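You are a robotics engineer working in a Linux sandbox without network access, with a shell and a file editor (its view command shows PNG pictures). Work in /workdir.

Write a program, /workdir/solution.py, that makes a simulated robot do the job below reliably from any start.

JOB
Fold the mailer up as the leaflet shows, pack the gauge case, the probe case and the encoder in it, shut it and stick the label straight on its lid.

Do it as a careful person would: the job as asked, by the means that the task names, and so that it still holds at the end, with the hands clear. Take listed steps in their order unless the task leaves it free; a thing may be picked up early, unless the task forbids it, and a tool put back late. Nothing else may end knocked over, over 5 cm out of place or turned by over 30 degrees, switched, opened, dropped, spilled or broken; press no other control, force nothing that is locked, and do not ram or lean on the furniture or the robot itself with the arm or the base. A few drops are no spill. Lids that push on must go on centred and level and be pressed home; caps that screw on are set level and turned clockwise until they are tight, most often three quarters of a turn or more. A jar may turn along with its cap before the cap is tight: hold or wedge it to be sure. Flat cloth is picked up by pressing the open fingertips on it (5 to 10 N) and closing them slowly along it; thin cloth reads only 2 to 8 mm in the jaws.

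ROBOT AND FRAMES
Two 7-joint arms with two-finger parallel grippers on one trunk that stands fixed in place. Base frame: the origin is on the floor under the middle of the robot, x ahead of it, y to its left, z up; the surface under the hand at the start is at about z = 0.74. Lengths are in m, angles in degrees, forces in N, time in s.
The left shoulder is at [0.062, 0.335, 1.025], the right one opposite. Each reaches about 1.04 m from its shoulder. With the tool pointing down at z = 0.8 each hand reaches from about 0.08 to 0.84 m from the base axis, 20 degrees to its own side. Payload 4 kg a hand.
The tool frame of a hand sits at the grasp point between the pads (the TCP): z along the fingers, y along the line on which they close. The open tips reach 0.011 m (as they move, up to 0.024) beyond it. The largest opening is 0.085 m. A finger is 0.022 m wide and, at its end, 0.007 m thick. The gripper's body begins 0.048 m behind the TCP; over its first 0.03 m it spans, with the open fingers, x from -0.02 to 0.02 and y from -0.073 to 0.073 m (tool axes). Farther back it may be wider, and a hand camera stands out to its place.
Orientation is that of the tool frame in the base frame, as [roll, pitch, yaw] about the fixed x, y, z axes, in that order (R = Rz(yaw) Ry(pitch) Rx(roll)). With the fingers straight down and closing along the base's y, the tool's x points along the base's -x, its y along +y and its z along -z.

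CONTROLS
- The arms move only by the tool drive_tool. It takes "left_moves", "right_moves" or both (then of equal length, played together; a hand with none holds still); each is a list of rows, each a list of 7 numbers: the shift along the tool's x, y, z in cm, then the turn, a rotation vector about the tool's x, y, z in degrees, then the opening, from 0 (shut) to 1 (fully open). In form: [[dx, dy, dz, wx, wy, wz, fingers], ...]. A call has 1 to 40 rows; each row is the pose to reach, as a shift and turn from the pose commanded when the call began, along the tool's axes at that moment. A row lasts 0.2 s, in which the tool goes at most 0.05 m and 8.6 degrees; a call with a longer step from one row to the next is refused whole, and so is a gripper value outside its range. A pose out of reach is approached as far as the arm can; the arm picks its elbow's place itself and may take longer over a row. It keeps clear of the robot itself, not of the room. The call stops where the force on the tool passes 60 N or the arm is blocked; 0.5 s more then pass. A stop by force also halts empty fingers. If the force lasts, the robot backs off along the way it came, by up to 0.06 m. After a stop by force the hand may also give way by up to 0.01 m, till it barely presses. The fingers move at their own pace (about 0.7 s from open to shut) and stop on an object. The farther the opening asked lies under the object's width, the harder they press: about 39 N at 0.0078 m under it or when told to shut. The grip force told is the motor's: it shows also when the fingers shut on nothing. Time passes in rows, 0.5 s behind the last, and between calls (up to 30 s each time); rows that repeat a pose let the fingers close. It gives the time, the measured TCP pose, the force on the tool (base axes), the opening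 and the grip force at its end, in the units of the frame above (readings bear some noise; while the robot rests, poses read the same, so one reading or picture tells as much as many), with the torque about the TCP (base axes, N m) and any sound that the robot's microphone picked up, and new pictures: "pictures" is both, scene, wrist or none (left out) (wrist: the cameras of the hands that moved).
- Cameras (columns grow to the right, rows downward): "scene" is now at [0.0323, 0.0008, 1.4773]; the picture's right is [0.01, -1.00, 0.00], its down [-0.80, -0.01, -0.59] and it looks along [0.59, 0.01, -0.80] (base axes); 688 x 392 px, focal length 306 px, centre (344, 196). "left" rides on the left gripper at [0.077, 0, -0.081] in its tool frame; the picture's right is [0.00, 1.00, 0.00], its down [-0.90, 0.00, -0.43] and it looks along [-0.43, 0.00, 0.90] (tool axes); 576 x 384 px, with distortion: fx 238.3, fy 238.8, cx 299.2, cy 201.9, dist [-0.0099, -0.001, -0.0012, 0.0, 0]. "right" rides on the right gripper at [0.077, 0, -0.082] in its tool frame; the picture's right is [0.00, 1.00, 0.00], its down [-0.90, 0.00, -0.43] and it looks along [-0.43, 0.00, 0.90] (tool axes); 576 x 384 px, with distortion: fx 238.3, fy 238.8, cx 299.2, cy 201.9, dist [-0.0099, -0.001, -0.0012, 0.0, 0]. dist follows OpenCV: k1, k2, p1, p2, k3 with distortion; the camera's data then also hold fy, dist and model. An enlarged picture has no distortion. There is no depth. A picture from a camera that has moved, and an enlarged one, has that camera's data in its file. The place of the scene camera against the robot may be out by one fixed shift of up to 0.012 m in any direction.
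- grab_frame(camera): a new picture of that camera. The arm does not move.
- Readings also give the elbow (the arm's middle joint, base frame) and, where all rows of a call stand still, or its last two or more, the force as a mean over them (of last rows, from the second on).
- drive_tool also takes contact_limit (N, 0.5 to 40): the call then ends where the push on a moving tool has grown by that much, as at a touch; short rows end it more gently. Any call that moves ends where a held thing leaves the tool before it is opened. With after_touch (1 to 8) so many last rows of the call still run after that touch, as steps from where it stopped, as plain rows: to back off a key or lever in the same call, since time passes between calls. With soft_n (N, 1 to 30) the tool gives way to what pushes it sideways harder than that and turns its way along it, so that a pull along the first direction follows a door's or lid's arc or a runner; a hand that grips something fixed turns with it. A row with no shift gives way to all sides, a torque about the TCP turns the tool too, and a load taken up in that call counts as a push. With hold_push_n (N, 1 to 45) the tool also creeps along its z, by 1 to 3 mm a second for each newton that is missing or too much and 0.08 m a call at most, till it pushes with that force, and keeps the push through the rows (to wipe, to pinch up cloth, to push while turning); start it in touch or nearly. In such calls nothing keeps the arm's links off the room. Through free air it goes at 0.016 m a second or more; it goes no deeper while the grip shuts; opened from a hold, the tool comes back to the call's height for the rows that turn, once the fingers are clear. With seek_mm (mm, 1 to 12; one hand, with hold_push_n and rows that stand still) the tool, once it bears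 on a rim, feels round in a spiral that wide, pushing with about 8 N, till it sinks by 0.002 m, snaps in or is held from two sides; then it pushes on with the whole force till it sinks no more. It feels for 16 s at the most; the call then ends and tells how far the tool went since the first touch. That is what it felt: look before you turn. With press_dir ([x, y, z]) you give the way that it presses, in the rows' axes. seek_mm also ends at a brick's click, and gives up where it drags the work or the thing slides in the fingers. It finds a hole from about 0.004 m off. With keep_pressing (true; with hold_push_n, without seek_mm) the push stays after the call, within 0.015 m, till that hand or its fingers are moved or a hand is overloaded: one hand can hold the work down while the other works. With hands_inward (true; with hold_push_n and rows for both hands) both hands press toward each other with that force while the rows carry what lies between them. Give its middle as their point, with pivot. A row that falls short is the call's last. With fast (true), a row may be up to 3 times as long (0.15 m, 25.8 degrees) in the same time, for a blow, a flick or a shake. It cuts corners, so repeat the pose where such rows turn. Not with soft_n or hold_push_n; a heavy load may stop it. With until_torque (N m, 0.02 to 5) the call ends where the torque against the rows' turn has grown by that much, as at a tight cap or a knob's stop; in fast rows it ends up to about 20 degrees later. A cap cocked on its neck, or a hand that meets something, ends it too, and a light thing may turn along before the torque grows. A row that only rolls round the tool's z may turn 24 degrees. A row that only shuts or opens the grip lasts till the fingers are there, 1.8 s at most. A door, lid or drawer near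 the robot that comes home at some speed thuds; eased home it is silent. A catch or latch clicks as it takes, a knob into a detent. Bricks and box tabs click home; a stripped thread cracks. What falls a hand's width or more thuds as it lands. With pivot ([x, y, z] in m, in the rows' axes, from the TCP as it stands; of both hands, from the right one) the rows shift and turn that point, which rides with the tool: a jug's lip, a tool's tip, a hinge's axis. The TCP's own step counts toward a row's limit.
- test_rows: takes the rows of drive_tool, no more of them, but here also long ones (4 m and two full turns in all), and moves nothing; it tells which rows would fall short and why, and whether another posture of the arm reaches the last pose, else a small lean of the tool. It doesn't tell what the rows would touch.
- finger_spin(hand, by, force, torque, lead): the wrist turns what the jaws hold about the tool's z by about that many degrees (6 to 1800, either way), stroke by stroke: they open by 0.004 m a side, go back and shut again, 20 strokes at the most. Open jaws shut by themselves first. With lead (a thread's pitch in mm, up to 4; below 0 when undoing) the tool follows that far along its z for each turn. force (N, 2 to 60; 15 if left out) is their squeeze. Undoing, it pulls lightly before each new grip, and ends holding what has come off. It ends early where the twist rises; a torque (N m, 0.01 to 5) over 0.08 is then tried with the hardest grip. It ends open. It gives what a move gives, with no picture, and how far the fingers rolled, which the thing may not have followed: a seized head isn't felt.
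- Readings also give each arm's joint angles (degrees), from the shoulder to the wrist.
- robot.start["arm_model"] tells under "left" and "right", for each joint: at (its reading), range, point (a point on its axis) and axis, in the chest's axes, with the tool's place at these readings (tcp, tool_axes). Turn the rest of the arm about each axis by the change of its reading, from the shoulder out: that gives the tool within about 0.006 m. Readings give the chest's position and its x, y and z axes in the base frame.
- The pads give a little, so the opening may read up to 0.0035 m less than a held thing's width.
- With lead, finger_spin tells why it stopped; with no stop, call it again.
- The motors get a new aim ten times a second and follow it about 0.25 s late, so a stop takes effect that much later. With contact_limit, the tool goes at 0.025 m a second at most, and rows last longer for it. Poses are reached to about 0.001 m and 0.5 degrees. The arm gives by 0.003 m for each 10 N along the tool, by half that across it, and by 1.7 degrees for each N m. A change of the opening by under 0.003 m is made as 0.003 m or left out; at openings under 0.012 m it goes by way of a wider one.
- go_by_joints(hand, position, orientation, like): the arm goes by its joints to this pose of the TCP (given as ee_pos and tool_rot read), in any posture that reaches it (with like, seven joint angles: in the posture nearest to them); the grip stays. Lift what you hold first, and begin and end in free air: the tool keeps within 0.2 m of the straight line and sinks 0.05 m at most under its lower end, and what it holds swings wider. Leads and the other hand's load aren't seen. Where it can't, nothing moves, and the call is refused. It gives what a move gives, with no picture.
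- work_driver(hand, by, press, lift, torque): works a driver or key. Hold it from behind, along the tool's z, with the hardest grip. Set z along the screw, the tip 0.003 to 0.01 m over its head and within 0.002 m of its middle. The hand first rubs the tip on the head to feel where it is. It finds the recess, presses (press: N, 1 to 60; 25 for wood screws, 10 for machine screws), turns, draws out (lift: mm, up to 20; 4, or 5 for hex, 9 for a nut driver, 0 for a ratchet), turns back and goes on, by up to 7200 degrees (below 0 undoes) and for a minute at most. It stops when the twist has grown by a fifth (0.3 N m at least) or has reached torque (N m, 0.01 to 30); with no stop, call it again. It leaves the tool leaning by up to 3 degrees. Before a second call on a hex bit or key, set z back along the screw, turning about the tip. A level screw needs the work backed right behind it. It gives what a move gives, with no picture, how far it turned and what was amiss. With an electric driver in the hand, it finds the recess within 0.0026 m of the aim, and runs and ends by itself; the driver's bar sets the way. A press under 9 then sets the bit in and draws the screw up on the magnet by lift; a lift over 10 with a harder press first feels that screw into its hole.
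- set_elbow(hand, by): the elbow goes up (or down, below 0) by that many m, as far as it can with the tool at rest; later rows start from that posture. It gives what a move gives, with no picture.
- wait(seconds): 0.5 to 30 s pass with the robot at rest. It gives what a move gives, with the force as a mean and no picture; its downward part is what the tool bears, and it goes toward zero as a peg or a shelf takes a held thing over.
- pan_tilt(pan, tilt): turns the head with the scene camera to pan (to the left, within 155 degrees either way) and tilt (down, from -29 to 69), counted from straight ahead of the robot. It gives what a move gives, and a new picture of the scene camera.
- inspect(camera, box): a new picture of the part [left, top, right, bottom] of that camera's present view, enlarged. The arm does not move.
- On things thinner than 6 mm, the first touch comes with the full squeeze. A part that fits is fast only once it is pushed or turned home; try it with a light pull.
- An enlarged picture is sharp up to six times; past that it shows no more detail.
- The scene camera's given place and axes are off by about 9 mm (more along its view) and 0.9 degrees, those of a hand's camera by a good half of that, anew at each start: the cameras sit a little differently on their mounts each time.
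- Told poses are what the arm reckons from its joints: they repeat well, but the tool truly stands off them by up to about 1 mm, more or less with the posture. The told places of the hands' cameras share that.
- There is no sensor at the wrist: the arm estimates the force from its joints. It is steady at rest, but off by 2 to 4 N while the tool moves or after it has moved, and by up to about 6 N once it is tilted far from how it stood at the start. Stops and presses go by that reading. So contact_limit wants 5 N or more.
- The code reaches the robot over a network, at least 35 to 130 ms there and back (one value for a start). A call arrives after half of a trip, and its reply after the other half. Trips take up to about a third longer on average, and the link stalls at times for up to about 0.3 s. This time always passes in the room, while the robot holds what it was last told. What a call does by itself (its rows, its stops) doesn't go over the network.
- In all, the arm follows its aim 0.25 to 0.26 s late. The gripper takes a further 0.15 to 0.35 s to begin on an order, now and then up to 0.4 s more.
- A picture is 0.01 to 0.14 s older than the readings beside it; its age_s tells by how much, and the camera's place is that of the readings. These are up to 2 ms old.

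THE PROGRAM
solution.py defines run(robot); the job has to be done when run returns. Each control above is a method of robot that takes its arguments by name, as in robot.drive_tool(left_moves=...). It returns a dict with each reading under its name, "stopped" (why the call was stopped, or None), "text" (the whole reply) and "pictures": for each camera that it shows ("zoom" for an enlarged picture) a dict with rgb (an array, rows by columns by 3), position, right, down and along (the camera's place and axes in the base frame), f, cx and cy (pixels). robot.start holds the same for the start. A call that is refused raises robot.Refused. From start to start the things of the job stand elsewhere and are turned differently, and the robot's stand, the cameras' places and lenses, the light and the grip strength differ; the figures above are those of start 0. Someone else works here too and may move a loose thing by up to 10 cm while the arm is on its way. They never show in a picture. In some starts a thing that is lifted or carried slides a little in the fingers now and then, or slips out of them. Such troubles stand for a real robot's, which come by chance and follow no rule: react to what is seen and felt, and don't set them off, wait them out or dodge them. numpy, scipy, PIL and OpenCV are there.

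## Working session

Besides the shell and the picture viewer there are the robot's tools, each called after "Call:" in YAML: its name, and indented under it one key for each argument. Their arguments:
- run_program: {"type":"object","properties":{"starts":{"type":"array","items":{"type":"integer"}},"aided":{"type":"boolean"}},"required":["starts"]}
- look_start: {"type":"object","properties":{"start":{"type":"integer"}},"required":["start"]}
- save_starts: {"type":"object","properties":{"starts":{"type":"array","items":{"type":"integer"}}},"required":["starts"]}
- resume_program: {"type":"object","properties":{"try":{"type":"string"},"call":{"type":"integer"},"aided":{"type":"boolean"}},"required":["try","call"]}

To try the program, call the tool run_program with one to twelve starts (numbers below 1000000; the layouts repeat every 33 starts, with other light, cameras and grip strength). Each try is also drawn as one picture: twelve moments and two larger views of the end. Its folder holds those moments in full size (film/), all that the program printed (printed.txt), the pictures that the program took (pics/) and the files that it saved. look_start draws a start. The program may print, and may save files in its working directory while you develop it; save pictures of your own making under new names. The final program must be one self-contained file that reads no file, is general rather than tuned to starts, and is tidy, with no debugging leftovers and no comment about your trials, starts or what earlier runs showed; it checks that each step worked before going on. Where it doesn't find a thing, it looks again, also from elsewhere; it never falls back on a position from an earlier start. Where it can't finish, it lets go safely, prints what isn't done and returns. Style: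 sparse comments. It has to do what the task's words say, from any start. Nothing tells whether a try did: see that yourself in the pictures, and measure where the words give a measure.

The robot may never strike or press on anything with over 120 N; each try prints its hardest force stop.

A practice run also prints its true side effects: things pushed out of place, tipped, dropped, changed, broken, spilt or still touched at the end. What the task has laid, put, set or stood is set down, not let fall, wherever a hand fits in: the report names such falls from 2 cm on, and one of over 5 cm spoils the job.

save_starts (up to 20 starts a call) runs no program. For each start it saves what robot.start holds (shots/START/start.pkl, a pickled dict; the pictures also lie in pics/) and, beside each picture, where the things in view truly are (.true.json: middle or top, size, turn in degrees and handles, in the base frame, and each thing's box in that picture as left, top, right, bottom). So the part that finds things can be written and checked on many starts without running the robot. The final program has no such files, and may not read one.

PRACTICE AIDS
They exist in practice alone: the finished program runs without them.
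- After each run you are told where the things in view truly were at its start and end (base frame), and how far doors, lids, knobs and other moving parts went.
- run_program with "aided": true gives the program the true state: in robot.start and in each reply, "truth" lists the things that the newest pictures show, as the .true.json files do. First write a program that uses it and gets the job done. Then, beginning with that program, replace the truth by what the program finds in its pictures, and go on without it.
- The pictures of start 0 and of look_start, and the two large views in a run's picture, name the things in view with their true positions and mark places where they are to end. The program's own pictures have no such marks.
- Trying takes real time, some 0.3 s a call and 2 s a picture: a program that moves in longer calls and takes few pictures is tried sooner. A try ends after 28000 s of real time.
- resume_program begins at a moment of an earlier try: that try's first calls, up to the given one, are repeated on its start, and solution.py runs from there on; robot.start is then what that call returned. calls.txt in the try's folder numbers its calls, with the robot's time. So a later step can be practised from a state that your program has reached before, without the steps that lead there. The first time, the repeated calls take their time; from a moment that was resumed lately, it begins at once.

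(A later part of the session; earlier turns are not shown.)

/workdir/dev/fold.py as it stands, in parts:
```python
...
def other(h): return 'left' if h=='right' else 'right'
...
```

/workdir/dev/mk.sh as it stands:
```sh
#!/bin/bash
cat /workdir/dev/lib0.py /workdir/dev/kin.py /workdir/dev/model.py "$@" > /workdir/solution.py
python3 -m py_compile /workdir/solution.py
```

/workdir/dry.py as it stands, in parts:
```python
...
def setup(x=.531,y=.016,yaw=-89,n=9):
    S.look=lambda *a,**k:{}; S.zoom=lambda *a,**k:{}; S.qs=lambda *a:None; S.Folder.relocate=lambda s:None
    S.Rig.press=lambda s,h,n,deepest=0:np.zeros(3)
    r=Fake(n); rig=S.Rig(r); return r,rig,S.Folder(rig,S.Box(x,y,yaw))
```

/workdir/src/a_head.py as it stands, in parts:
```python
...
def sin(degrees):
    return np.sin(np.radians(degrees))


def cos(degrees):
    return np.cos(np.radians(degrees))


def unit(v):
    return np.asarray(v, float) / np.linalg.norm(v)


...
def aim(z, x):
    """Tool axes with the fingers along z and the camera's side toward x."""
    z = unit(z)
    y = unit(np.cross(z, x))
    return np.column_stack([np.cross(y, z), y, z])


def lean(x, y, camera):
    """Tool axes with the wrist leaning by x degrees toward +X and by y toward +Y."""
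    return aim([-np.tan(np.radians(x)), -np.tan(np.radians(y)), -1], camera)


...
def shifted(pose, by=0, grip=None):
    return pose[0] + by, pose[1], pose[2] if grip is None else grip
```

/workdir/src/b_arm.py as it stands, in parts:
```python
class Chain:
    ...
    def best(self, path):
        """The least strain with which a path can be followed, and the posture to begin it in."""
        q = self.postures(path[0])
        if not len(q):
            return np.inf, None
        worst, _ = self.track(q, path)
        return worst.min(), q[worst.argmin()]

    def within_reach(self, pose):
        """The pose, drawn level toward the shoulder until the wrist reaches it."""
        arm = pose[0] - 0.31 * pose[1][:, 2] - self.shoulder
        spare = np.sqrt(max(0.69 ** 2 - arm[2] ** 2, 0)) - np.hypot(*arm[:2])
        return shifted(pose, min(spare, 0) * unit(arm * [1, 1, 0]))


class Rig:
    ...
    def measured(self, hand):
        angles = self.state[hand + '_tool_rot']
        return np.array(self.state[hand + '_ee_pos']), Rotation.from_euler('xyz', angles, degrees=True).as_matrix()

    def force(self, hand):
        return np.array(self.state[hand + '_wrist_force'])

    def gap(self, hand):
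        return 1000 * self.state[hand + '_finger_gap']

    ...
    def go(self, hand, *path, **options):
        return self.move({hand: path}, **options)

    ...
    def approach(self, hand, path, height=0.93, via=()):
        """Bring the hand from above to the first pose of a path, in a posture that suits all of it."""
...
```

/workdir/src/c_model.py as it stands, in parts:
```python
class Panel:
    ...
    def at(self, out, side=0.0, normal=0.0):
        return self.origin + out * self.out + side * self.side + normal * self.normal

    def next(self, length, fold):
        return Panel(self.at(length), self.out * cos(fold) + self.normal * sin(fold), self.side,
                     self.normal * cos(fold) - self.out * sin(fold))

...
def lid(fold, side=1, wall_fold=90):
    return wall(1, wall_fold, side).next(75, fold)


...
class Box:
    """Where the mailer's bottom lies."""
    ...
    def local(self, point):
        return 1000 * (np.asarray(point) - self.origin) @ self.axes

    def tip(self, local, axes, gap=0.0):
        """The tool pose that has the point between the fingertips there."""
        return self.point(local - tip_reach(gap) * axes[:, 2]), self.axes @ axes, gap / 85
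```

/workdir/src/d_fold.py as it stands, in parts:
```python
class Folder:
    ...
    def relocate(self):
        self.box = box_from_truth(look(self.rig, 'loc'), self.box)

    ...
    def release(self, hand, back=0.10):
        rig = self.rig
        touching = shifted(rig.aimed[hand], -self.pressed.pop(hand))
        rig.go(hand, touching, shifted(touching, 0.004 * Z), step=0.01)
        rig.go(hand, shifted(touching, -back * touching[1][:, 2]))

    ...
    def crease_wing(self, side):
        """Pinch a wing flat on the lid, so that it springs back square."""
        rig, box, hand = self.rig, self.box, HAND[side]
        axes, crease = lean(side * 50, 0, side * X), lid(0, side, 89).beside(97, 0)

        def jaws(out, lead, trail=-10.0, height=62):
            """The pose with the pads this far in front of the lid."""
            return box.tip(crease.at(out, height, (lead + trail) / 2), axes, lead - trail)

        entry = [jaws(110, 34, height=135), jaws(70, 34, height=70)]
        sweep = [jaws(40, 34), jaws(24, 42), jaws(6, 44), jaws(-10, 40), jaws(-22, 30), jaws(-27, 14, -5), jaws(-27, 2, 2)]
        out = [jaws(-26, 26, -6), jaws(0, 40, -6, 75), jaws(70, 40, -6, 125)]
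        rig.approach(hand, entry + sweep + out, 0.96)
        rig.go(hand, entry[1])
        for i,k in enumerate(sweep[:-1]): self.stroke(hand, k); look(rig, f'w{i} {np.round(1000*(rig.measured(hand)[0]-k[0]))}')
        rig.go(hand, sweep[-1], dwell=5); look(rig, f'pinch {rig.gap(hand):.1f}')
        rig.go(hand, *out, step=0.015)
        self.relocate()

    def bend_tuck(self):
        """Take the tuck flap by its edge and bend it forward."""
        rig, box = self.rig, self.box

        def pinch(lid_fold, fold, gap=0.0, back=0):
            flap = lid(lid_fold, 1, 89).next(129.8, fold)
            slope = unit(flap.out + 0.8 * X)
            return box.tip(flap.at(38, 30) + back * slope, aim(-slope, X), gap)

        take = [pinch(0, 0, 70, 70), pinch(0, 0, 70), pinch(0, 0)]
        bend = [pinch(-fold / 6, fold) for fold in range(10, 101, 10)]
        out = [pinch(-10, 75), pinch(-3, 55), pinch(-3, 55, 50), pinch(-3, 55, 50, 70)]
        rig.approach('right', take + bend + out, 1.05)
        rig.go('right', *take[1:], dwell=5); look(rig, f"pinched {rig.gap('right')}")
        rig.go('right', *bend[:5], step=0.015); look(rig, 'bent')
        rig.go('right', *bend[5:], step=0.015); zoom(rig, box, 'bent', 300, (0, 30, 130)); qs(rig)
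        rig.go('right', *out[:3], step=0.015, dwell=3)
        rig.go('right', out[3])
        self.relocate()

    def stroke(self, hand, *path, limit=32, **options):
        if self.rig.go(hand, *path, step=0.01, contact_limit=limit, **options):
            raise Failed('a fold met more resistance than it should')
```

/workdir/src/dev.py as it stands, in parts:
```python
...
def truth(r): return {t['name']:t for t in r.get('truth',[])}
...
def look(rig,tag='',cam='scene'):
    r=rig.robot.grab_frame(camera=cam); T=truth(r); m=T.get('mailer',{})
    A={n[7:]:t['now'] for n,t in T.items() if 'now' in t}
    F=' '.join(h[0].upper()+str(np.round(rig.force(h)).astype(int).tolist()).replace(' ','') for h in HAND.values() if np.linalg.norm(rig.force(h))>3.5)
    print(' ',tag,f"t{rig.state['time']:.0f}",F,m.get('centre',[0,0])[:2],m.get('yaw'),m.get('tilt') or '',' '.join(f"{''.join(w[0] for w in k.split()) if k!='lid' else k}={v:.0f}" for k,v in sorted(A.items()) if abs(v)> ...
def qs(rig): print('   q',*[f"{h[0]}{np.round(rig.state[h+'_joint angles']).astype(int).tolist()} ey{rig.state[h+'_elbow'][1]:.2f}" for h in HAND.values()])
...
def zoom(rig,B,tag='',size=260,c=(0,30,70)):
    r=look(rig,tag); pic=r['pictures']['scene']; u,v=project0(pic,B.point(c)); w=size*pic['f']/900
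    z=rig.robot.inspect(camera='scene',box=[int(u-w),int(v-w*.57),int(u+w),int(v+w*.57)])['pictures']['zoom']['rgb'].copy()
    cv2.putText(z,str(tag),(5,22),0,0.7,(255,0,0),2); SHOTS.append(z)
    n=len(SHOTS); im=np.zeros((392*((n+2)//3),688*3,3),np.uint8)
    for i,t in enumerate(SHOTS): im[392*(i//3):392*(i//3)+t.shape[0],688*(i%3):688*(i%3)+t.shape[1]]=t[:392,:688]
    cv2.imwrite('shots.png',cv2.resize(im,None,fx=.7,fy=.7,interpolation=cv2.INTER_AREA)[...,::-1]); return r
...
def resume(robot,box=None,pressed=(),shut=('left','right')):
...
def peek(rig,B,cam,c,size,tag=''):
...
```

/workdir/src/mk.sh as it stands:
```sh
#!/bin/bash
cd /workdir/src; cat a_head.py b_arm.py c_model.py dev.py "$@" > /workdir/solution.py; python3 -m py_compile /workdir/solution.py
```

```bash
cd /workdir
python3 - <<'EOF'
s=open('/workdir/src/d_fold.py').read()
s=s.replace("""        for i,k in enumerate(sweep[:-1]): self.stroke(hand, k); look(rig, f'w{i} {np.round(1000*(rig.measured(hand)[0]-k[0]))}')
""","""        self.stroke(hand, *sweep[:-1])
""").replace("""        rig.go('right', *bend[:5], step=0.015); look(rig, 'bent')
        rig.go('right', *bend[5:], step=0.015); zoom(rig, box, 'bent', 300, (0, 30, 130)); qs(rig)
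""","""        rig.go('right', *bend, step=0.015); look(rig, 'bent')
""")
b=s.index("    def stroke")
s=s[:b]+'''    def shut_lid(self):
        """Curl the tuck flap between the jaws, steer it in behind the front wall and press the lid down."""
        rig, box = self.rig, self.box

        def jaws(front, back):
            """The pose with the fingertips at these two points."""
            across = unit(back - front)
            return box.tip((front + back) / 2, aim(np.cross(across, X), X), np.linalg.norm(back - front))

        def on_flap(lid_fold, fold, out, gap):
            front = lid(lid_fold, 1, 89).next(129.8, fold).at(out, 0, -1.5)
            return jaws(front, front + gap * Y)

        def astride(lid_fold, fold, out):
            top = lid(lid_fold, 1, 89)
            return jaws(top.next(129.8, fold).at(out, 0, -1.5), top.at(129.8 - out, 0, -1.5))

        def on_lid(lid_fold, gap, slope, deeper=0):
            back = lid(lid_fold, 1, 89).at(88, 0, deeper - 1.5)
            return jaws(back - gap * np.array([0, cos(slope), sin(slope)]), back)

        curl = [shifted(on_flap(-4, 50, 48, 75), 0.025 * Z), *(on_flap(*key) for key in (
            (-2, 50, 48, 75), (8, 63, 48, 75), (15, 80, 48, 75), (19, 100, 47, 70), (22, 114, 45, 58)))]
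        carry = [astride(a, 122, 42) for a in (28, 38, 48, 58, 66)]
        press = [on_lid(68, 62, 25), on_lid(74, 72, 15), on_lid(82, 75, 8), on_lid(90, 75, 0), on_lid(90, 75, 0, 5), on_lid(90, 75, 0, 10)]
        rig.approach('right', curl + carry + press, 1.02)
        for k in curl[1:]+carry+press:
            self.stroke('right', k); look(rig, 'c')
        zoom(rig, box, 'pressed', 200, (0, 0, 80))
        rig.go('right', press[-3], shifted(press[-3], 0.02 * Z), step=0.005); look(rig, 'off')
        rig.go('right', shifted(press[-3], 0.15 * Z)); zoom(rig, box, 'free', 200, (0, 0, 80))

'''+s[b:]
open('/workdir/src/d_fold.py','w').write(s)
EOF
cat > src/t1.py <<'EOF'

def run(robot):
    rig,f=resume(robot,shut=['left'])
    rig.go('left',rig.chain['left'].within_reach(shifted(rig.aimed['left'],np.array([0,.25,.1]))))
    f.shut_lid()
EOF
src/mk.sh d_fold.py t1.py; tail -1 runs/041_start9/calls.txt
python3 - <<'EOF'
import sys; sys.path.insert(0,'/workdir')
from dry import *
r,rig,f=setup()
f.shut_lid(); print(rig.aimed['right'])
EOF
```

```text
356 535.8 s inspect
   > r by joints 0.2 0.2 
(array([0.47325731, 0.0149921 , 0.98416389]), array([[ 1.74524064e-02, -9.99847695e-01,  2.89588218e-17],
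       [-9.99847695e-01, -1.74524064e-02,  6.23239639e-19],
       [ 1.17743589e-19,  2.89652882e-17, -1.00000000e+00]]), np.float64(0.8823529411764706))
```

Call:
resume_program:
  try: "041_start9"
  call: 356
  aided: true

```text
start 9: the program ran to its end; ended at 577 s after 44 calls; force stops 0; side effects: none; picture: runs/042_start9/film.png
truly, at the start (base frame, m): mailer middle [0.535, 0.012, 0.741], turned -88.0 degrees; gauge case middle [0.569, 0.414, 0.748], turned -107.0 degrees; mailer inside top [0.539, 0.012, 0.743], turned -88.0 degrees; probe case middle [0.703, 0.259, 0.748], turned -161.0 degrees; encoder middle [0.857, 0.192, 0.748], turned 159.0 degrees; label middle [0.756, -0.344, 0.815], turned -51.0 degrees; mailer right front ear middle [0.438, -0.128, 0.741], turned to -0.0 degrees (shut 90.0, open 0.0); mailer left front ear middle [0.427, 0.142, 0.741], turned to -0.0 degrees (shut 90.0, open 0.0); mailer right wall top middle [0.543, -0.175, 0.741], turned to 0.0 degrees (shut 90.0, open 0.0); mailer right outer wall middle [0.541, -0.134, 0.741], turned to -0.0 degrees (shut 90.0, open 0.0); mailer right inner wall middle [0.545, -0.215, 0.741], turned to 0.0 degrees (shut 90.0, open 0.0); mailer left wall top middle [0.527, 0.198, 0.741], turned to 0.0 degrees (shut 90.0, open 0.0); mailer left inner wall middle [0.525, 0.239, 0.741], turned to 0.0 degrees (shut 90.0, open 0.0); mailer left outer wall middle [0.529, 0.157, 0.741], turned to -0.0 degrees (shut 90.0, open 0.0); mailer front wall middle [0.431, 0.007, 0.741], turned to 0.0 degrees (shut 90.0, open 0.0); mailer right back ear middle [0.643, -0.119, 0.741], turned to 0.0 degrees (shut 90.0, open 0.0)
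truly, at the end (base frame, m): mailer middle [0.569, 0.017, 0.741], turned -90.0 degrees; gauge case middle [0.569, 0.414, 0.748], turned -107.0 degrees; mailer inside top [0.573, 0.017, 0.743], turned -90.0 degrees; probe case middle [0.703, 0.259, 0.748], turned -161.0 degrees; encoder middle [0.857, 0.192, 0.748], turned 159.0 degrees; label middle [0.756, -0.344, 0.815], turned -51.0 degrees; mailer tuck flap middle [0.495, 0.016, 0.889], turned to 40.2 degrees (shut 90.0, open 0.0); mailer lid middle [0.581, 0.017, 0.854], turned to 53.5 degrees (shut 90.0, open 0.0); mailer right lid wing middle [0.565, -0.079, 0.831], turned to 91.5 degrees (shut 90.0, open 0.0); mailer left lid wing middle [0.564, 0.113, 0.831], turned to 92.5 degrees (shut 90.0, open 0.0); mailer front wall middle [0.503, 0.016, 0.779], turned to 90.6 degrees (shut 90.0, open 0.0); mailer right wall top middle [0.57, -0.088, 0.817], turned to 88.9 degrees (shut 90.0, open 0.0); mailer left wall top middle [0.568, 0.122, 0.816], turned to 92.3 degrees (shut 90.0, open 0.0); mailer right front ear middle [0.534, -0.089, 0.777], turned to 89.6 degrees (shut 90.0, open 0.0); mailer left front ear middle [0.532, 0.122, 0.777], turned to 89.6 degrees (shut 90.0, open 0.0); mailer right inner wall middle [0.57, -0.085, 0.78], turned to 90.6 degrees (shut 90.0, open 0.0)
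truly, parts that move: mailer right front ear turns from 90 (shut) to 0 (open) degrees: -0 at the start, -0 to 89.6 on the way, 89.6 at the end; mailer left front ear turns from 90 (shut) to 0 (open) degrees: -0 at the start, -0 to 89.6 on the way, 89.6 at the end; mailer right wall top turns from 90 (shut) to 0 (open) degrees: 0 at the start, 0 to 90 on the way, 88.9 at the end; mailer right outer wall turns from 90 (shut) to 0 (open) degrees: -0 at the start, -0 to 89.6 on the way, 89.6 at the end; mailer right inner wall turns from 90 (shut) to 0 (open) degrees: 0 at the start, 0 to 90.6 on the way, 90.6 at the end; mailer left wall top turns from 90 (shut) to 0 (open) degrees: 0 at the start, 0 to 93.2 on the way, 92.3 at the end; mailer left inner wall turns from 90 (shut) to 0 (open) degrees: 0 at the start, 0 to 87.2 on the way, 87.2 at the end; mailer left outer wall turns from 90 (shut) to 0 (open) degrees: -0 at the start, -0 to 89.7 on the way, 89.6 at the end
  resume t534  [0.531, 0.016] -89.0  liw=87 llw=93 lid=-4 rlw=92 tf=49
   > r by joints 0.2 0.2 
  c t551  [0.531, 0.016] -89.0  liw=87 llw=93 rlw=92 tf=49
  c t553  [0.531, 0.016] -89.0  liw=87 llw=93 lid=11 rlw=92 tf=54
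  c t555  [0.531, 0.016] -89.0  liw=87 llw=93 lid=18 rlw=92 tf=72
  c t557 R[-1,0,4] [0.546, 0.015] -89.0  liw=87 llw=93 lid=27 rlw=92 tf=80
  c t558 R[-1,0,4] [0.564, 0.015] -89.0  liw=87 llw=93 lid=35 rlw=92 tf=77
  c t559  [0.57, 0.016] -90.0  liw=87 llw=93 lid=43 rlw=92 tf=70
  c t562  [0.572, 0.016] -90.0  liw=87 llw=93 lid=51 rlw=92 tf=64
  c t563  [0.574, 0.016] -90.0  liw=87 llw=93 lid=58 rlw=92 tf=61
  c t564  [0.574, 0.016] -90.0  liw=87 llw=93 lid=66 rlw=92 tf=59
  c t566 R[0,1,3] [0.576, 0.016] -90.0  liw=87 llw=93 lid=72 rlw=92 tf=58
  c t567 R[2,1,3] [0.575, 0.016] -90.0 1 llw=93 lid=72 rlw=92 tf=49
  c t569  [0.572, 0.016] -90.0  llw=93 lid=77 rlw=92 tf=49
  c t571 R[0,0,4] [0.571, 0.016] -90.0  llw=92 lid=82 rlw=92 tf=49
  c t572 R[-1,-1,6] [0.57, 0.017] -90.0  llw=92 lid=87 rlw=92 tf=44
  c t572 R[1,-1,10] [0.57, 0.017] -90.0 2 llw=92 lid=87 rlw=92 tf=40
  c t573 R[0,1,5] [0.568, 0.017] -90.0 13 llw=92 lid=87 rlw=92 tf=40
  pressed t573 R[0,1,5] [0.568, 0.017] -90.0 13 llw=92 lid=87 rlw=92 tf=40
  off t576  [0.57, 0.017] -90.0  llw=92 lid=79 rlw=92 tf=40
  free t577  [0.569, 0.017] -90.0  llw=92 lid=54 rlw=92 tf=40
```

```bash
cd /workdir; tail -7 runs/041_start9/calls.txt | tr '\n' ';'; python3 - <<'EOF'
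s=open('/workdir/src/d_fold.py').read()
a=s.index("    def shut_lid"); b=s.index("    def stroke")
s=s[:a]+'''    def jaws(self, front, back):
        """The pose with the fingertips at these two points, one before the other."""
        across = unit(back - front)
        return self.box.tip((front + back) / 2, aim(np.cross(across, X), X), np.linalg.norm(back - front))

    def on_tuck(self, lid_fold, fold, out, gap):
        front = lid(lid_fold, 1, 89).next(129.8, fold).at(out, 0, -1.5)
        return self.jaws(front, front + gap * Y)

    def crease_tuck(self, most=145):
        rig = self.rig
        curl = [self.on_tuck(*key) for key in ((-2, 50, 48, 75), (8, 63, 48, 75), (12, 80, 48, 72), (10, 100, 47, 58),
                                               (6, 120, 45, 44), (2, most, 42, 3 + 42 * sin(most)))]
        entry = shifted(curl[0], 0.025 * Z)
        out = [self.on_tuck(0, 120, 45, 55), self.on_tuck(0, 90, 45, 60), shifted(self.on_tuck(0, 90, 45, 60), 0.04 * Z)]
        rig.approach('right', [entry, *curl, *out], 1.02)
        for k in curl: self.stroke('right', k); look(rig, 'c')
        rig.go('right', *out, step=0.015)
        self.relocate()

    def shut_lid(self):
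        """Curl the tuck flap between the jaws, steer it in behind the front wall and press the lid down."""
        rig, box = self.rig, self.box

        def astride(lid_fold, fold, out):
            top = lid(lid_fold, 1, 89)
            return self.jaws(top.next(129.8, fold).at(out, 0, -1.5), top.at(129.8 - out, 0, -1.5))

        def on_lid(lid_fold, gap, slope, deeper=0):
            back = lid(lid_fold, 1, 89).at(88, 0, deeper - 1.5)
            return self.jaws(back - gap * np.array([0, cos(slope), sin(slope)]), back)

        curl = [shifted(self.on_tuck(0, 80, 46, 70), 0.03 * Z), *(self.on_tuck(*key) for key in (
            (0, 80, 46, 70), (2, 98, 46, 56), (4, 112, 45, 45), (10, 122, 44, 40)))]
        carry = [astride(a, 122, 42) for a in (28, 38, 48, 58, 66)]
        press = [on_lid(68, 62, 25), on_lid(74, 72, 15), on_lid(82, 75, 8), on_lid(90, 75, 0), on_lid(90, 75, 0, 5), on_lid(90, 75, 0, 10)]
        rig.approach('right', curl + carry + press, 1.02)
        for k in curl[1:]+carry+press:
            self.stroke('right', k); look(rig, 'c')
        zoom(rig, box, 'pressed', 200, (0, 0, 80))
        rig.go('right', press[-3], shifted(press[-3], 0.02 * Z), step=0.005); look(rig, 'off')
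        rig.go('right', shifted(press[-3], 0.15 * Z)); zoom(rig, box, 'free', 200, (0, 0, 80))

'''+s[b:]
open('/workdir/src/d_fold.py','w').write(s)
EOF
cat > src/t1.py <<'EOF'

def run(robot):
    rig,f=resume(robot,shut=['left'],pressed=['left'])
    f.crease_tuck(); f.release('left',.15)
    rig.go('left',rig.chain['left'].within_reach(shifted(rig.aimed['left'],np.array([0,.25,.1]))))
    f.relocate(); f.shut_lid()
EOF
src/mk.sh d_fold.py t1.py
```

```text
350 530.9 s drive_tool;351 532.1 s drive_tool;352 532.1 s grab_frame;353 533.3 s drive_tool;354 535.6 s drive_tool;355 535.7 s grab_frame;356 535.8 s inspect;
```

Call:
resume_program:
  try: "041_start9"
  call: 352
  aided: true

```text
start 9: the program ran to its end; ended at 606 s after 62 calls; force stops 0; side effects: none; picture: runs/043_start9/film.png
truly, at the start (base frame, m): mailer middle [0.535, 0.012, 0.741], turned -88.0 degrees; gauge case middle [0.569, 0.414, 0.748], turned -107.0 degrees; mailer inside top [0.539, 0.012, 0.743], turned -88.0 degrees; probe case middle [0.703, 0.259, 0.748], turned -161.0 degrees; encoder middle [0.857, 0.192, 0.748], turned 159.0 degrees; label middle [0.756, -0.344, 0.815], turned -51.0 degrees; mailer right front ear middle [0.438, -0.128, 0.741], turned to -0.0 degrees (shut 90.0, open 0.0); mailer left front ear middle [0.427, 0.142, 0.741], turned to -0.0 degrees (shut 90.0, open 0.0); mailer right wall top middle [0.543, -0.175, 0.741], turned to 0.0 degrees (shut 90.0, open 0.0); mailer right outer wall middle [0.541, -0.134, 0.741], turned to -0.0 degrees (shut 90.0, open 0.0); mailer right inner wall middle [0.545, -0.215, 0.741], turned to 0.0 degrees (shut 90.0, open 0.0); mailer left wall top middle [0.527, 0.198, 0.741], turned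 to 0.0 degrees (shut 90.0, open 0.0); mailer left inner wall middle [0.525, 0.239, 0.741], turned to 0.0 degrees (shut 90.0, open 0.0); mailer left outer wall middle [0.529, 0.157, 0.741], turned to -0.0 degrees (shut 90.0, open 0.0); mailer front wall middle [0.431, 0.007, 0.741], turned to 0.0 degrees (shut 90.0, open 0.0); mailer right back ear middle [0.643, -0.119, 0.741], turned to 0.0 degrees (shut 90.0, open 0.0)
truly, at the end (base frame, m): mailer middle [0.525, 0.016, 0.741], turned -89.0 degrees; gauge case middle [0.569, 0.414, 0.748], turned -107.0 degrees; mailer inside top [0.529, 0.016, 0.743], turned -89.0 degrees; probe case middle [0.703, 0.259, 0.748], turned -161.0 degrees; encoder middle [0.857, 0.192, 0.748], turned 159.0 degrees; label middle [0.756, -0.344, 0.815], turned -51.0 degrees; mailer lid middle [0.525, 0.016, 0.814], turned to 91.0 degrees (shut 90.0, open 0.0); mailer front wall middle [0.458, 0.015, 0.779], turned to 89.3 degrees (shut 90.0, open 0.0); mailer left wall top middle [0.523, 0.121, 0.816], turned to 92.1 degrees (shut 90.0, open 0.0); mailer right wall top middle [0.527, -0.089, 0.817], turned to 88.8 degrees (shut 90.0, open 0.0); mailer tuck flap middle [0.461, 0.015, 0.778], turned to 88.7 degrees (shut 90.0, open 0.0); mailer left lid wing middle [0.524, 0.112, 0.786], turned to 92.5 degrees (shut 90.0, open 0.0); mailer right lid wing middle [0.527, -0.08, 0.786], turned to 91.5 degrees (shut 90.0, open 0.0); mailer left front ear middle [0.486, 0.121, 0.778], turned to 89.6 degrees (shut 90.0, open 0.0); mailer right front ear middle [0.49, -0.089, 0.778], turned to 89.6 degrees (shut 90.0, open 0.0); mailer right inner wall middle [0.527, -0.085, 0.78], turned to 90.7 degrees (shut 90.0, open 0.0)
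truly, parts that move: mailer right front ear turns from 90 (shut) to 0 (open) degrees: -0 at the start, -0 to 89.6 on the way, 89.6 at the end; mailer left front ear turns from 90 (shut) to 0 (open) degrees: -0 at the start, -0 to 89.6 on the way, 89.6 at the end; mailer right wall top turns from 90 (shut) to 0 (open) degrees: 0 at the start, 0 to 90 on the way, 88.8 at the end; mailer right outer wall turns from 90 (shut) to 0 (open) degrees: -0 at the start, -0 to 89.6 on the way, 89.6 at the end; mailer right inner wall turns from 90 (shut) to 0 (open) degrees: 0 at the start, 0 to 90.7 on the way, 90.7 at the end; mailer left wall top turns from 90 (shut) to 0 (open) degrees: 0 at the start, 0 to 93.2 on the way, 92.1 at the end; mailer left inner wall turns from 90 (shut) to 0 (open) degrees: 0 at the start, 0 to 87.3 on the way, 87.3 at the end; mailer left outer wall turns from 90 (shut) to 0 (open) degrees: -0 at the start, -0 to 89.7 on the way, 89.6 at the end
  resume t531 L[0,0,28] [0.531, 0.015] -89.0  liw=87 tf=49
   > r by joints 0.1 0.1 
  c t547 L[0,0,28] [0.531, 0.015] -89.0  liw=87 tf=49
  c t549 L[0,0,28] [0.531, 0.015] -89.0  liw=87 lid=10 tf=55
  c t551 L[0,0,28] [0.531, 0.015] -89.0  liw=87 llw=93 lid=14 tf=72
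  c t552 L[0,0,28] R[-1,1,6] [0.531, 0.015] -89.0  liw=87 llw=93 lid=12 tf=94
  c t554 L[0,0,28] R[-2,0,5] [0.531, 0.015] -89.0  liw=87 llw=93 lid=7 tf=117
  c t555 L[0,0,29] R[-3,0,5] [0.531, 0.015] -89.0  liw=87 llw=93 tf=140
  loc t557 L[0,0,28] [0.531, 0.015] -89.0  liw=87 lid=2 tf=72
  loc t562  [0.527, 0.017] -89.0  llw=93 rlw=92 tf=72
   > r by joints 0.2 0.2 
  c t583  [0.527, 0.017] -89.0  llw=93 rlw=92 tf=79
  c t585 R[1,0,4] [0.527, 0.017] -89.0  llw=93 lid=3 rlw=92 tf=95
  c t586  [0.527, 0.017] -89.0  llw=93 lid=5 rlw=92 tf=110
  c t587  [0.527, 0.017] -89.0  liw=87 llw=92 lid=10 rlw=92 tf=119
  c t590 R[0,0,4] [0.527, 0.017] -89.0  liw=87 llw=92 lid=25 rlw=92 tf=119
  c t591 R[1,1,4] [0.527, 0.017] -89.0  liw=87 llw=92 lid=34 rlw=92 tf=119
  c t593 R[1,2,4] [0.527, 0.017] -89.0  liw=87 llw=92 lid=45 rlw=92 tf=119
  c t594  [0.528, 0.017] -89.0  llw=92 lid=55 rlw=92 tf=118
  c t596 R[0,0,4] [0.529, 0.016] -89.0  liw=87 llw=92 lid=64 rlw=92 tf=116
  c t596 R[0,0,5] [0.528, 0.017] -89.0  liw=87 llw=92 lid=64 rlw=92 tf=105
  c t598 R[1,0,5] [0.526, 0.017] -89.0  liw=87 llw=92 lid=70 rlw=92 tf=103
  c t599 R[0,0,4] [0.525, 0.017] -89.0  liw=87 llw=92 lid=79 rlw=92 tf=99
  c t600 R[1,2,5] [0.525, 0.016] -89.0  liw=87 llw=92 lid=87 rlw=92 tf=93
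  c t601  [0.525, 0.016] -89.0  liw=87 llw=92 lid=91 rlw=92 tf=89
  c t602 R[0,-1,8] [0.525, 0.016] -89.0  liw=87 llw=92 lid=91 rlw=92 tf=89
  pressed t602 R[0,-1,8] [0.525, 0.016] -89.0  liw=87 llw=92 lid=91 rlw=92 tf=89
  off t604  [0.525, 0.016] -89.0  liw=87 llw=92 lid=91 rlw=92 tf=89
  free t606  [0.525, 0.016] -89.0  llw=92 lid=91 rlw=92 tf=89
```

```bash
cd /workdir
python3 - <<'EOF'
import json,glob
for n in range(20):
    d=json.load(open(f'/workdir/shots/{n}/pics/000_scene.true.json')); d=d if isinstance(d,list) else d['things']
    T={t['name']:t for t in d}
    if n==9: print([t for t in d if 'label' in t['name'] or 'case' in t['name']]); print([t['name'] for t in d if 'mailer' not in t['name']])
    def g(k): 
        t=T.get(k); return '%5.2f %5.2f %4d'%(*t['centre'][:2],t['yaw']) if t else '      -         '
    print(n,'|'.join(g(k) for k in('mailer','gauge case','probe case','encoder','label','label feeder')))
EOF
tail -1 runs/043_start9/calls.txt
```

```text
0  0.54  0.03 -117| 0.46  0.45 -179| 0.44  0.26   62| 0.75  0.43  147| 0.57 -0.41 -100|      -         
1  0.48  0.01 -103| 0.59  0.34 -172| 0.86  0.31  111| 0.80  0.15 -101| 0.65 -0.36  -65|      -         
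2  0.49  0.13 -103| 0.69  0.29 -147| 0.84  0.32  131| 0.71  0.50   82| 0.77 -0.35 -125|      -         
3  0.47 -0.07 -121| 0.48  0.34  158| 0.78  0.09  108| 0.60  0.23  127| 0.47 -0.49  -93|      -         
4  0.53  0.15  -86| 0.38  0.36   54| 0.66  0.41 -144| 0.49  0.58 -109| 0.69 -0.25  -98|      -         
5  0.58  0.08  -69| 0.55  0.52  -40| 0.71  0.52  115| 0.82  0.36  -91| 0.75 -0.31  -66|      -         
6  0.60 -0.05 -107| 0.51  0.30  -20| 0.72  0.47 -101| 0.71  0.33  137| 0.63 -0.37  -81|      -         
7  0.50 -0.07  -94| 0.62  0.31   23| 0.78  0.29  -19| 0.82  0.08 -120| 0.75 -0.33  -83|      -         
8  0.56  0.20 -139| 0.44  0.50 -153| 0.66  0.50 -129| 0.81  0.41  -92| 0.46 -0.40  -82|      -         
[{'name': 'gauge case', 'centre': [0.569, 0.414, 0.748], 'size': [0.09, 0.05, 0.017], 'yaw': -107.0, 'tilt': 0, 'foot_top_z': [0.74, 0.757], 'box': [194, 203, 229, 225]}, {'name': 'probe case', 'centre': [0.703, 0.259, 0.748], 'size': [0.1, 0.036, 0.017], 'yaw': -161.0, 'tilt': 0, 'foot_top_z': [0.74, 0.757], 'box': [261, 172, 277, 195]}, {'name': 'label', 'centre': [0.756, -0.344, 0.815], 'size': [0.1, 0.1, 0.0], 'yaw': -51.0, 'tilt': 0, 'foot_top_z': [0.814, 0.816], 'box': [436, 154, 463, 167]}]
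['gauge case', 'probe case', 'encoder', 'label']
9  0.54  0.01  -88| 0.57  0.41 -107| 0.70  0.26 -161| 0.86  0.19  159| 0.76 -0.34  -51|      -         
10  0.55  0.03  -70| 0.58  0.51    6| 0.81  0.38   40| 0.52  0.36   69| 0.74 -0.22 -106|      -         
11  0.47  0.07 -100| 0.44  0.38   25| 0.66  0.32 -100| 0.84  0.21  -99| 0.66 -0.39 -108|      -         
12  0.59 -0.04  -92| 0.89  0.37  142| 0.63  0.32   30| 0.64  0.42 -170| 0.73 -0.37 -124|      -         
13  0.47 -0.01  -64| 0.45  0.48   77| 0.63  0.45   22| 0.69  0.29    3| 0.59 -0.40  -53|      -         
14  0.54 -0.09 -104| 0.60  0.27   98| 0.49  0.22   57| 0.55  0.37  132| 0.63 -0.48 -116|      -         
15  0.52 -0.15  -85| 0.48  0.31   88| 0.66  0.14   -4| 0.82  0.21 -171| 0.71 -0.45  -96|      -         
16  0.51 -0.05 -117| 0.61  0.35  144| 0.75  0.15  126| 0.49  0.23  138| 0.58 -0.36 -126|      -         
17  0.57 -0.12   30| 0.71  0.35  -38| 0.53  0.29 -167| 0.75  0.11 -154| 0.51 -0.48 -125|      -         
18  0.61 -0.11  -86| 0.70  0.35   99| 0.76  0.45   -8| 0.74  0.18   91| 0.73 -0.35 -114|      -         
19  0.56 -0.04  -95| 0.53  0.46  -55| 0.62  0.39   91| 0.72  0.24 -175| 0.51 -0.38  -84|      -         
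414 605.7 s inspect
```

View /workdir/runs/043_start9/shots.png

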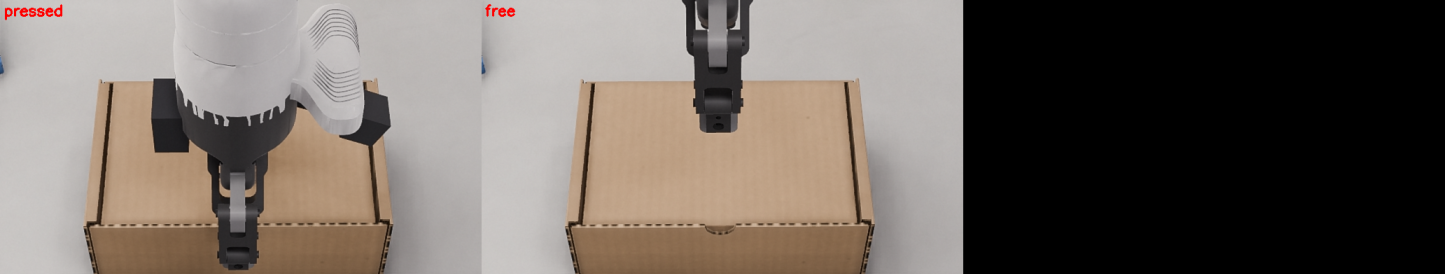

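```bash
cd /workdir; cat > src/t1.py <<'EOF'

def run(robot):
    rig,f=resume(robot,shut=['left'])
    L=Box(.756,-.344,-51)
    peek(rig,L,'scene',(0,0,60),130,'scene')
    for tag,p,ax in (('front',(0,-130,110),lean(0,-60,Z)),('side',(-150,-30,90),lean(-60,0,Z)),('top',(0,-40,150),lean(0,-20,-Y))):
        pose=L.tip(p,ax,85); rig.approach('right',[pose],.98); peek(rig,L,'right',(0,0,65),110,tag)
    peek(rig,L,'right',(0,-45,75),35,'edge')
    look(rig,'end'); print([t for t in robot.grab_frame(camera='right')['truth'] if 'label' in t['name']])
    rig.robot.pan_tilt(pan=0,tilt=25); peek(rig,Box(.95,.05,0),'scene',(0,0,130),200,'leaflet')
EOF
src/mk.sh d_fold.py t1.py
```

```text
(no output)
```

Call:
resume_program:
  try: "043_start9"
  call: 414
  aided: true

```text
start 9: the program ran to its end; ended at 641 s after 23 calls; force stops 0; side effects: none; picture: runs/044_start9/film.png
truly, at the start (base frame, m): mailer middle [0.535, 0.012, 0.741], turned -88.0 degrees; gauge case middle [0.569, 0.414, 0.748], turned -107.0 degrees; mailer inside top [0.539, 0.012, 0.743], turned -88.0 degrees; probe case middle [0.703, 0.259, 0.748], turned -161.0 degrees; encoder middle [0.857, 0.192, 0.748], turned 159.0 degrees; label middle [0.756, -0.344, 0.815], turned -51.0 degrees; mailer right front ear middle [0.438, -0.128, 0.741], turned to -0.0 degrees (shut 90.0, open 0.0); mailer left front ear middle [0.427, 0.142, 0.741], turned to -0.0 degrees (shut 90.0, open 0.0); mailer right wall top middle [0.543, -0.175, 0.741], turned to 0.0 degrees (shut 90.0, open 0.0); mailer right outer wall middle [0.541, -0.134, 0.741], turned to -0.0 degrees (shut 90.0, open 0.0); mailer right inner wall middle [0.545, -0.215, 0.741], turned to 0.0 degrees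 (shut 90.0, open 0.0); mailer left wall top middle [0.527, 0.198, 0.741], turned to 0.0 degrees (shut 90.0, open 0.0); mailer left inner wall middle [0.525, 0.239, 0.741], turned to 0.0 degrees (shut 90.0, open 0.0); mailer left outer wall middle [0.529, 0.157, 0.741], turned to -0.0 degrees (shut 90.0, open 0.0); mailer front wall middle [0.431, 0.007, 0.741], turned to 0.0 degrees (shut 90.0, open 0.0); mailer right back ear middle [0.643, -0.119, 0.741], turned to 0.0 degrees (shut 90.0, open 0.0)
truly, at the end (base frame, m): mailer middle [0.527, 0.016, 0.741], turned -89.0 degrees; gauge case middle [0.569, 0.414, 0.748], turned -107.0 degrees; probe case middle [0.703, 0.259, 0.748], turned -161.0 degrees; encoder middle [0.857, 0.192, 0.748], turned 159.0 degrees; label middle [0.756, -0.344, 0.815], turned -51.0 degrees; label feeder middle [0.781, -0.324, 0.777], turned -51.0 degrees; mailer left wall top middle [0.525, 0.122, 0.816], turned to 92.2 degrees (shut 90.0, open 0.0); mailer left outer wall middle [0.525, 0.125, 0.779], turned to 89.7 degrees (shut 90.0, open 0.0); mailer left inner wall middle [0.525, 0.118, 0.779], turned to 87.3 degrees (shut 90.0, open 0.0); mailer lid middle [0.527, 0.016, 0.814], turned to 91.0 degrees (shut 90.0, open 0.0); mailer right wall top middle [0.528, -0.089, 0.817], turned to 88.8 degrees (shut 90.0, open 0.0); mailer right outer wall middle [0.528, -0.092, 0.779], turned to 89.6 degrees (shut 90.0, open 0.0); mailer front wall middle [0.46, 0.015, 0.779], turned to 89.3 degrees (shut 90.0, open 0.0); mailer right inner wall middle [0.528, -0.085, 0.78], turned to 90.7 degrees (shut 90.0, open 0.0); mailer back wall middle [0.592, 0.017, 0.779], turned to 91.0 degrees (shut 90.0, open 0.0); scrap tray middle [0.695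, -0.77, 0.754], turned -90.0 degrees
truly, parts that move: mailer right front ear turns from 90 (shut) to 0 (open) degrees: -0 at the start, -0 to 89.6 on the way, 89.6 at the end; mailer left front ear turns from 90 (shut) to 0 (open) degrees: -0 at the start, -0 to 89.6 on the way, 89.6 at the end; mailer right wall top turns from 90 (shut) to 0 (open) degrees: 0 at the start, 0 to 89.1 on the way, 88.8 at the end; mailer right outer wall turns from 90 (shut) to 0 (open) degrees: -0 at the start, -0 to 89.6 on the way, 89.6 at the end; mailer right inner wall turns from 90 (shut) to 0 (open) degrees: 0 at the start, 0 to 90.7 on the way, 90.7 at the end; mailer left wall top turns from 90 (shut) to 0 (open) degrees: 0 at the start, 0 to 92.4 on the way, 92.2 at the end; mailer left inner wall turns from 90 (shut) to 0 (open) degrees: 0 at the start, 0 to 87.3 on the way, 87.3 at the end; mailer left outer wall turns from 90 (shut) to 0 (open) degrees: -0 at the start, -0 to 89.7 on the way, 89.7 at the end
  resume t603  [0.527, 0.016] -89.0  llw=92 lid=91 rlw=91 tf=89
   > r by joints 0.0 0.5 
   > r by joints 0.1 0.0 
   > r direct 0.0 
  end t638  [0.527, 0.016] -89.0  liw=87 lid=91
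[{'name': 'label', 'centre': [0.756, -0.344, 0.815], 'size': [0.1, 0.1, 0.0], 'yaw': -51.0, 'tilt': 0, 'foot_top_z': [0.814, 0.816]}, {'name': 'label feeder', 'centre': [0.781, -0.324, 0.777], 'size': [0.12, 0.118, 0.075], 'yaw': -51.0, 'tilt': 0, 'foot_top_z': [0.74, 0.815]}]
```

View /workdir/runs/044_start9/shots.png

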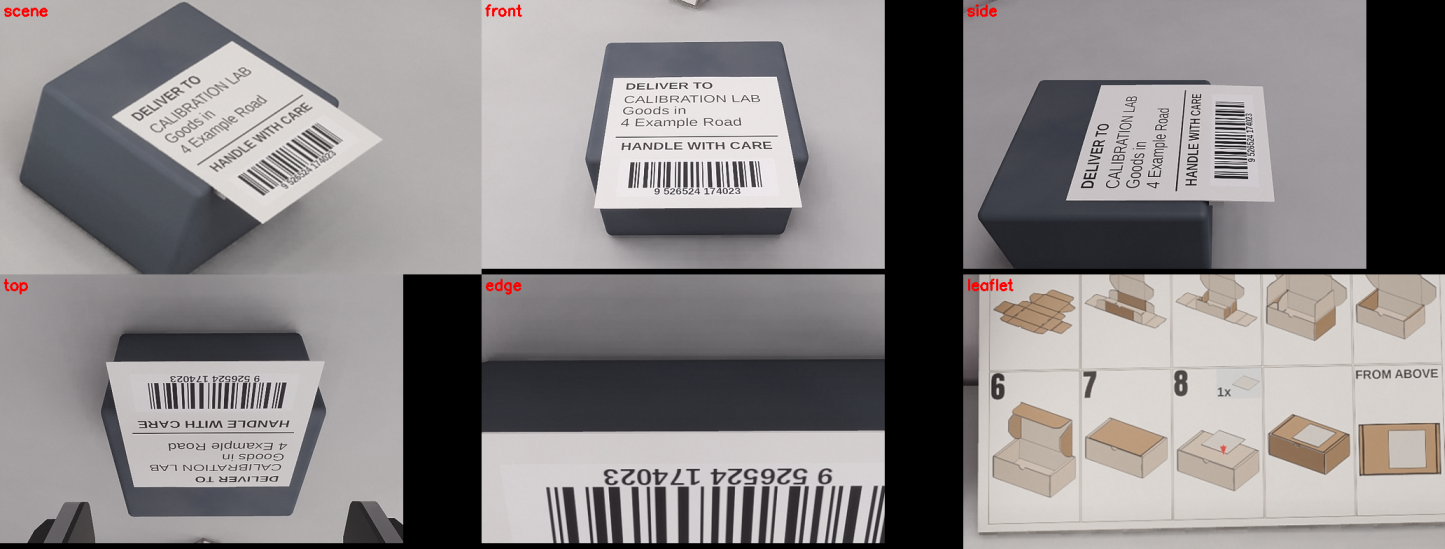

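```bash
cd /workdir; ls runs/044_start9/pics | grep -v json | tail -4; python3 - <<'EOF'
import cv2,glob
f=sorted(glob.glob('/workdir/runs/044_start9/pics/*zoom*.png'))[-1]; im=cv2.imread(f); print(im.shape)
cv2.imwrite('/workdir/pics/leaf.png',cv2.resize(im[130:370,260:688],None,fx=2.5,fy=2.5,interpolation=cv2.INTER_CUBIC))
EOF
```

```text
496_right.png
497_scene.png
498_scene.png
499_zoom.png
(392, 688, 3)
```

View /workdir/pics/leaf.png

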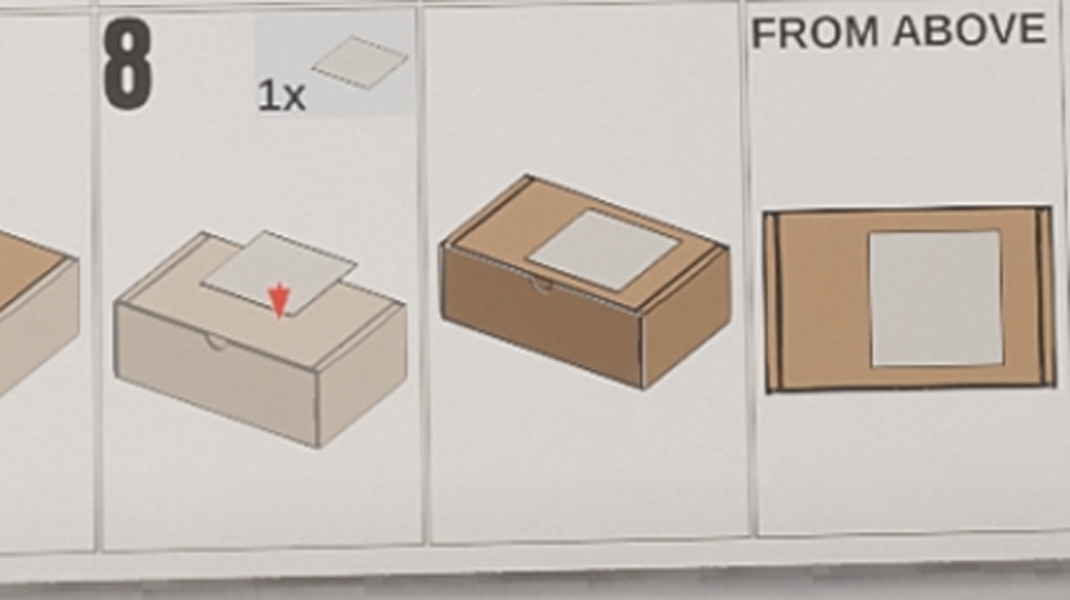

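```bash
cd /workdir
python3 - <<'EOF'
import sys,json; sys.path.insert(0,'/workdir')
from dry import *
r,rig,f=setup(); ch=rig.chain['right']; X,Y,Z=S.X,S.Y,S.Z
for n in (0,3,8,9,10,13,14,16,17,19):
    d=json.load(open(f'/workdir/shots/{n}/pics/000_scene.true.json')); d=d if isinstance(d,list) else d['things']
    t=[t for t in d if t['name']=='label'][0]; L=S.Box(*t['centre'][:2],t['yaw']); out=[]
    for phi in (10,20,30,45):
        ax=S.aim([0,S.cos(phi),-S.sin(phi)],Z); c,q=ch.best([L.tip((0,-70,80),ax),L.tip((0,-36,75),ax),L.tip((0,-36,140),ax)])
        out.append('%5.1f'%c+(' j4 %3d j6 %4d'%tuple(np.degrees(q[[3,5]])) if q is not None else ' '*15))
    print(n,t['centre'][:2],t['yaw'],'|'.join(out))
for name,dv,p in (('front',Y,(20,-38,90)),('right',-X,(58,0,90))):
  for x in (.50,.54):
    B=S.Box(x,.04,-90); out=[]
    for phi in (10,20,30,45):
        ax=S.aim(dv*S.cos(phi)-Z*S.sin(phi),Z); c,q=ch.best([B.tip(np.add(p,(0,0,60)),ax),B.tip(p,ax)])
        out.append('%5.1f'%c+(' j4 %3d j6 %4d'%tuple(np.degrees(q[[3,5]])) if q is not None else ' '*15))
    print(name,x,'|'.join(out))
EOF
```

```text
0 [0.566, -0.411] -100.0   inf               |  inf               |  inf               |  inf               
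3 [0.473, -0.495] -93.0   inf               |  inf               |  inf               |  inf               
8 [0.455, -0.395] -82.0   inf               |  inf               |  inf               |  inf               
9 [0.756, -0.344] -51.0   0.0 j4  97 j6  -67|  0.0 j4  99 j6  -57|  0.0 j4  98 j6   34|  0.0 j4  94 j6   25
10 [0.742, -0.219] -106.0   0.0 j4 115 j6  -97|  0.0 j4 116 j6  -82|  0.0 j4 115 j6  -63|  0.0 j4 108 j6  -43
13 [0.586, -0.401] -53.0   0.1 j4 116 j6  -97|  0.1 j4 119 j6  -76|  0.1 j4 120 j6  -56|  0.0 j4 118 j6   29
14 [0.632, -0.484] -116.0   1.6 j4 142 j6 -106|  1.8 j4 143 j6 -107|  1.5 j4 142 j6 -100|  0.4 j4 133 j6  -54
16 [0.579, -0.357] -126.0   1.0 j4 130 j6 -109|  0.5 j4 133 j6 -107|  0.5 j4 134 j6 -101|  0.2 j4 131 j6  -66
17 [0.511, -0.48] -125.0   inf               |  inf               |  inf               |  inf               
19 [0.51, -0.383] -84.0   inf               |  inf               |  inf               |  inf               
front 0.5  14.6 j4 121 j6 -115|  7.8 j4 122 j6 -113|  2.7 j4 120 j6 -110|  0.2 j4 114 j6  -99
front 0.54  10.1 j4 119 j6 -114|  4.2 j4 119 j6 -110|  1.0 j4 117 j6 -110|  0.1 j4 110 j6  -78
right 0.5   0.0 j4 105 j6   43|  0.0 j4 107 j6   46|  0.0 j4 107 j6   46|  0.0 j4 103 j6   39
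right 0.54   0.0 j4  97 j6   56|  0.0 j4  99 j6   54|  0.0 j4  98 j6   48|  0.0 j4  95 j6   43
```

```bash
cd /workdir; cat > src/t1.py <<'EOF'

def lab(rig,tag,B=None):
    r=rig.robot.grab_frame(camera='scene'); t=truth(r).get('label')
    print(' ',tag,'gap',round(rig.gap('right'),1),np.round(rig.force('right')).tolist(),t and (B.local(t['centre']).round().tolist(),t['size'],t['yaw'],t['tilt'],t['foot_top_z']))
def run(robot):
    rig,f=resume(robot,shut=['left'])
    L=Box(.756,-.344,-51); phi=15
    ax=aim([0,cos(phi),-sin(phi)],X)
    path=[L.tip((0,-90,78),ax,24),L.tip((0,-35,75),ax,24),L.tip((0,-35,75),ax,0),L.tip((0,-35,150),ax,0)]
    rig.approach('right',path,.92); rig.go('right',path[1],step=.015); lab(rig,'in',L); peek(rig,L,'right',(0,-20,75),70,'in')
    rig.go('right',path[2],dwell=4); lab(rig,'shut',L); peek(rig,L,'right',(0,-20,75),70,'shut')
    for z,y in ((85,-35),(100,-33),(120,-30),(160,-35)):
        rig.go('right',L.tip((0,y,z),ax,0),step=.005); lab(rig,z,L)
        if z>90: peek(rig,L,'right',(0,0,z-15),90,z)
    peek(rig,L,'scene',(0,0,140),130,'scene')
EOF
src/mk.sh d_fold.py t1.py
```

```text
(no output)
```

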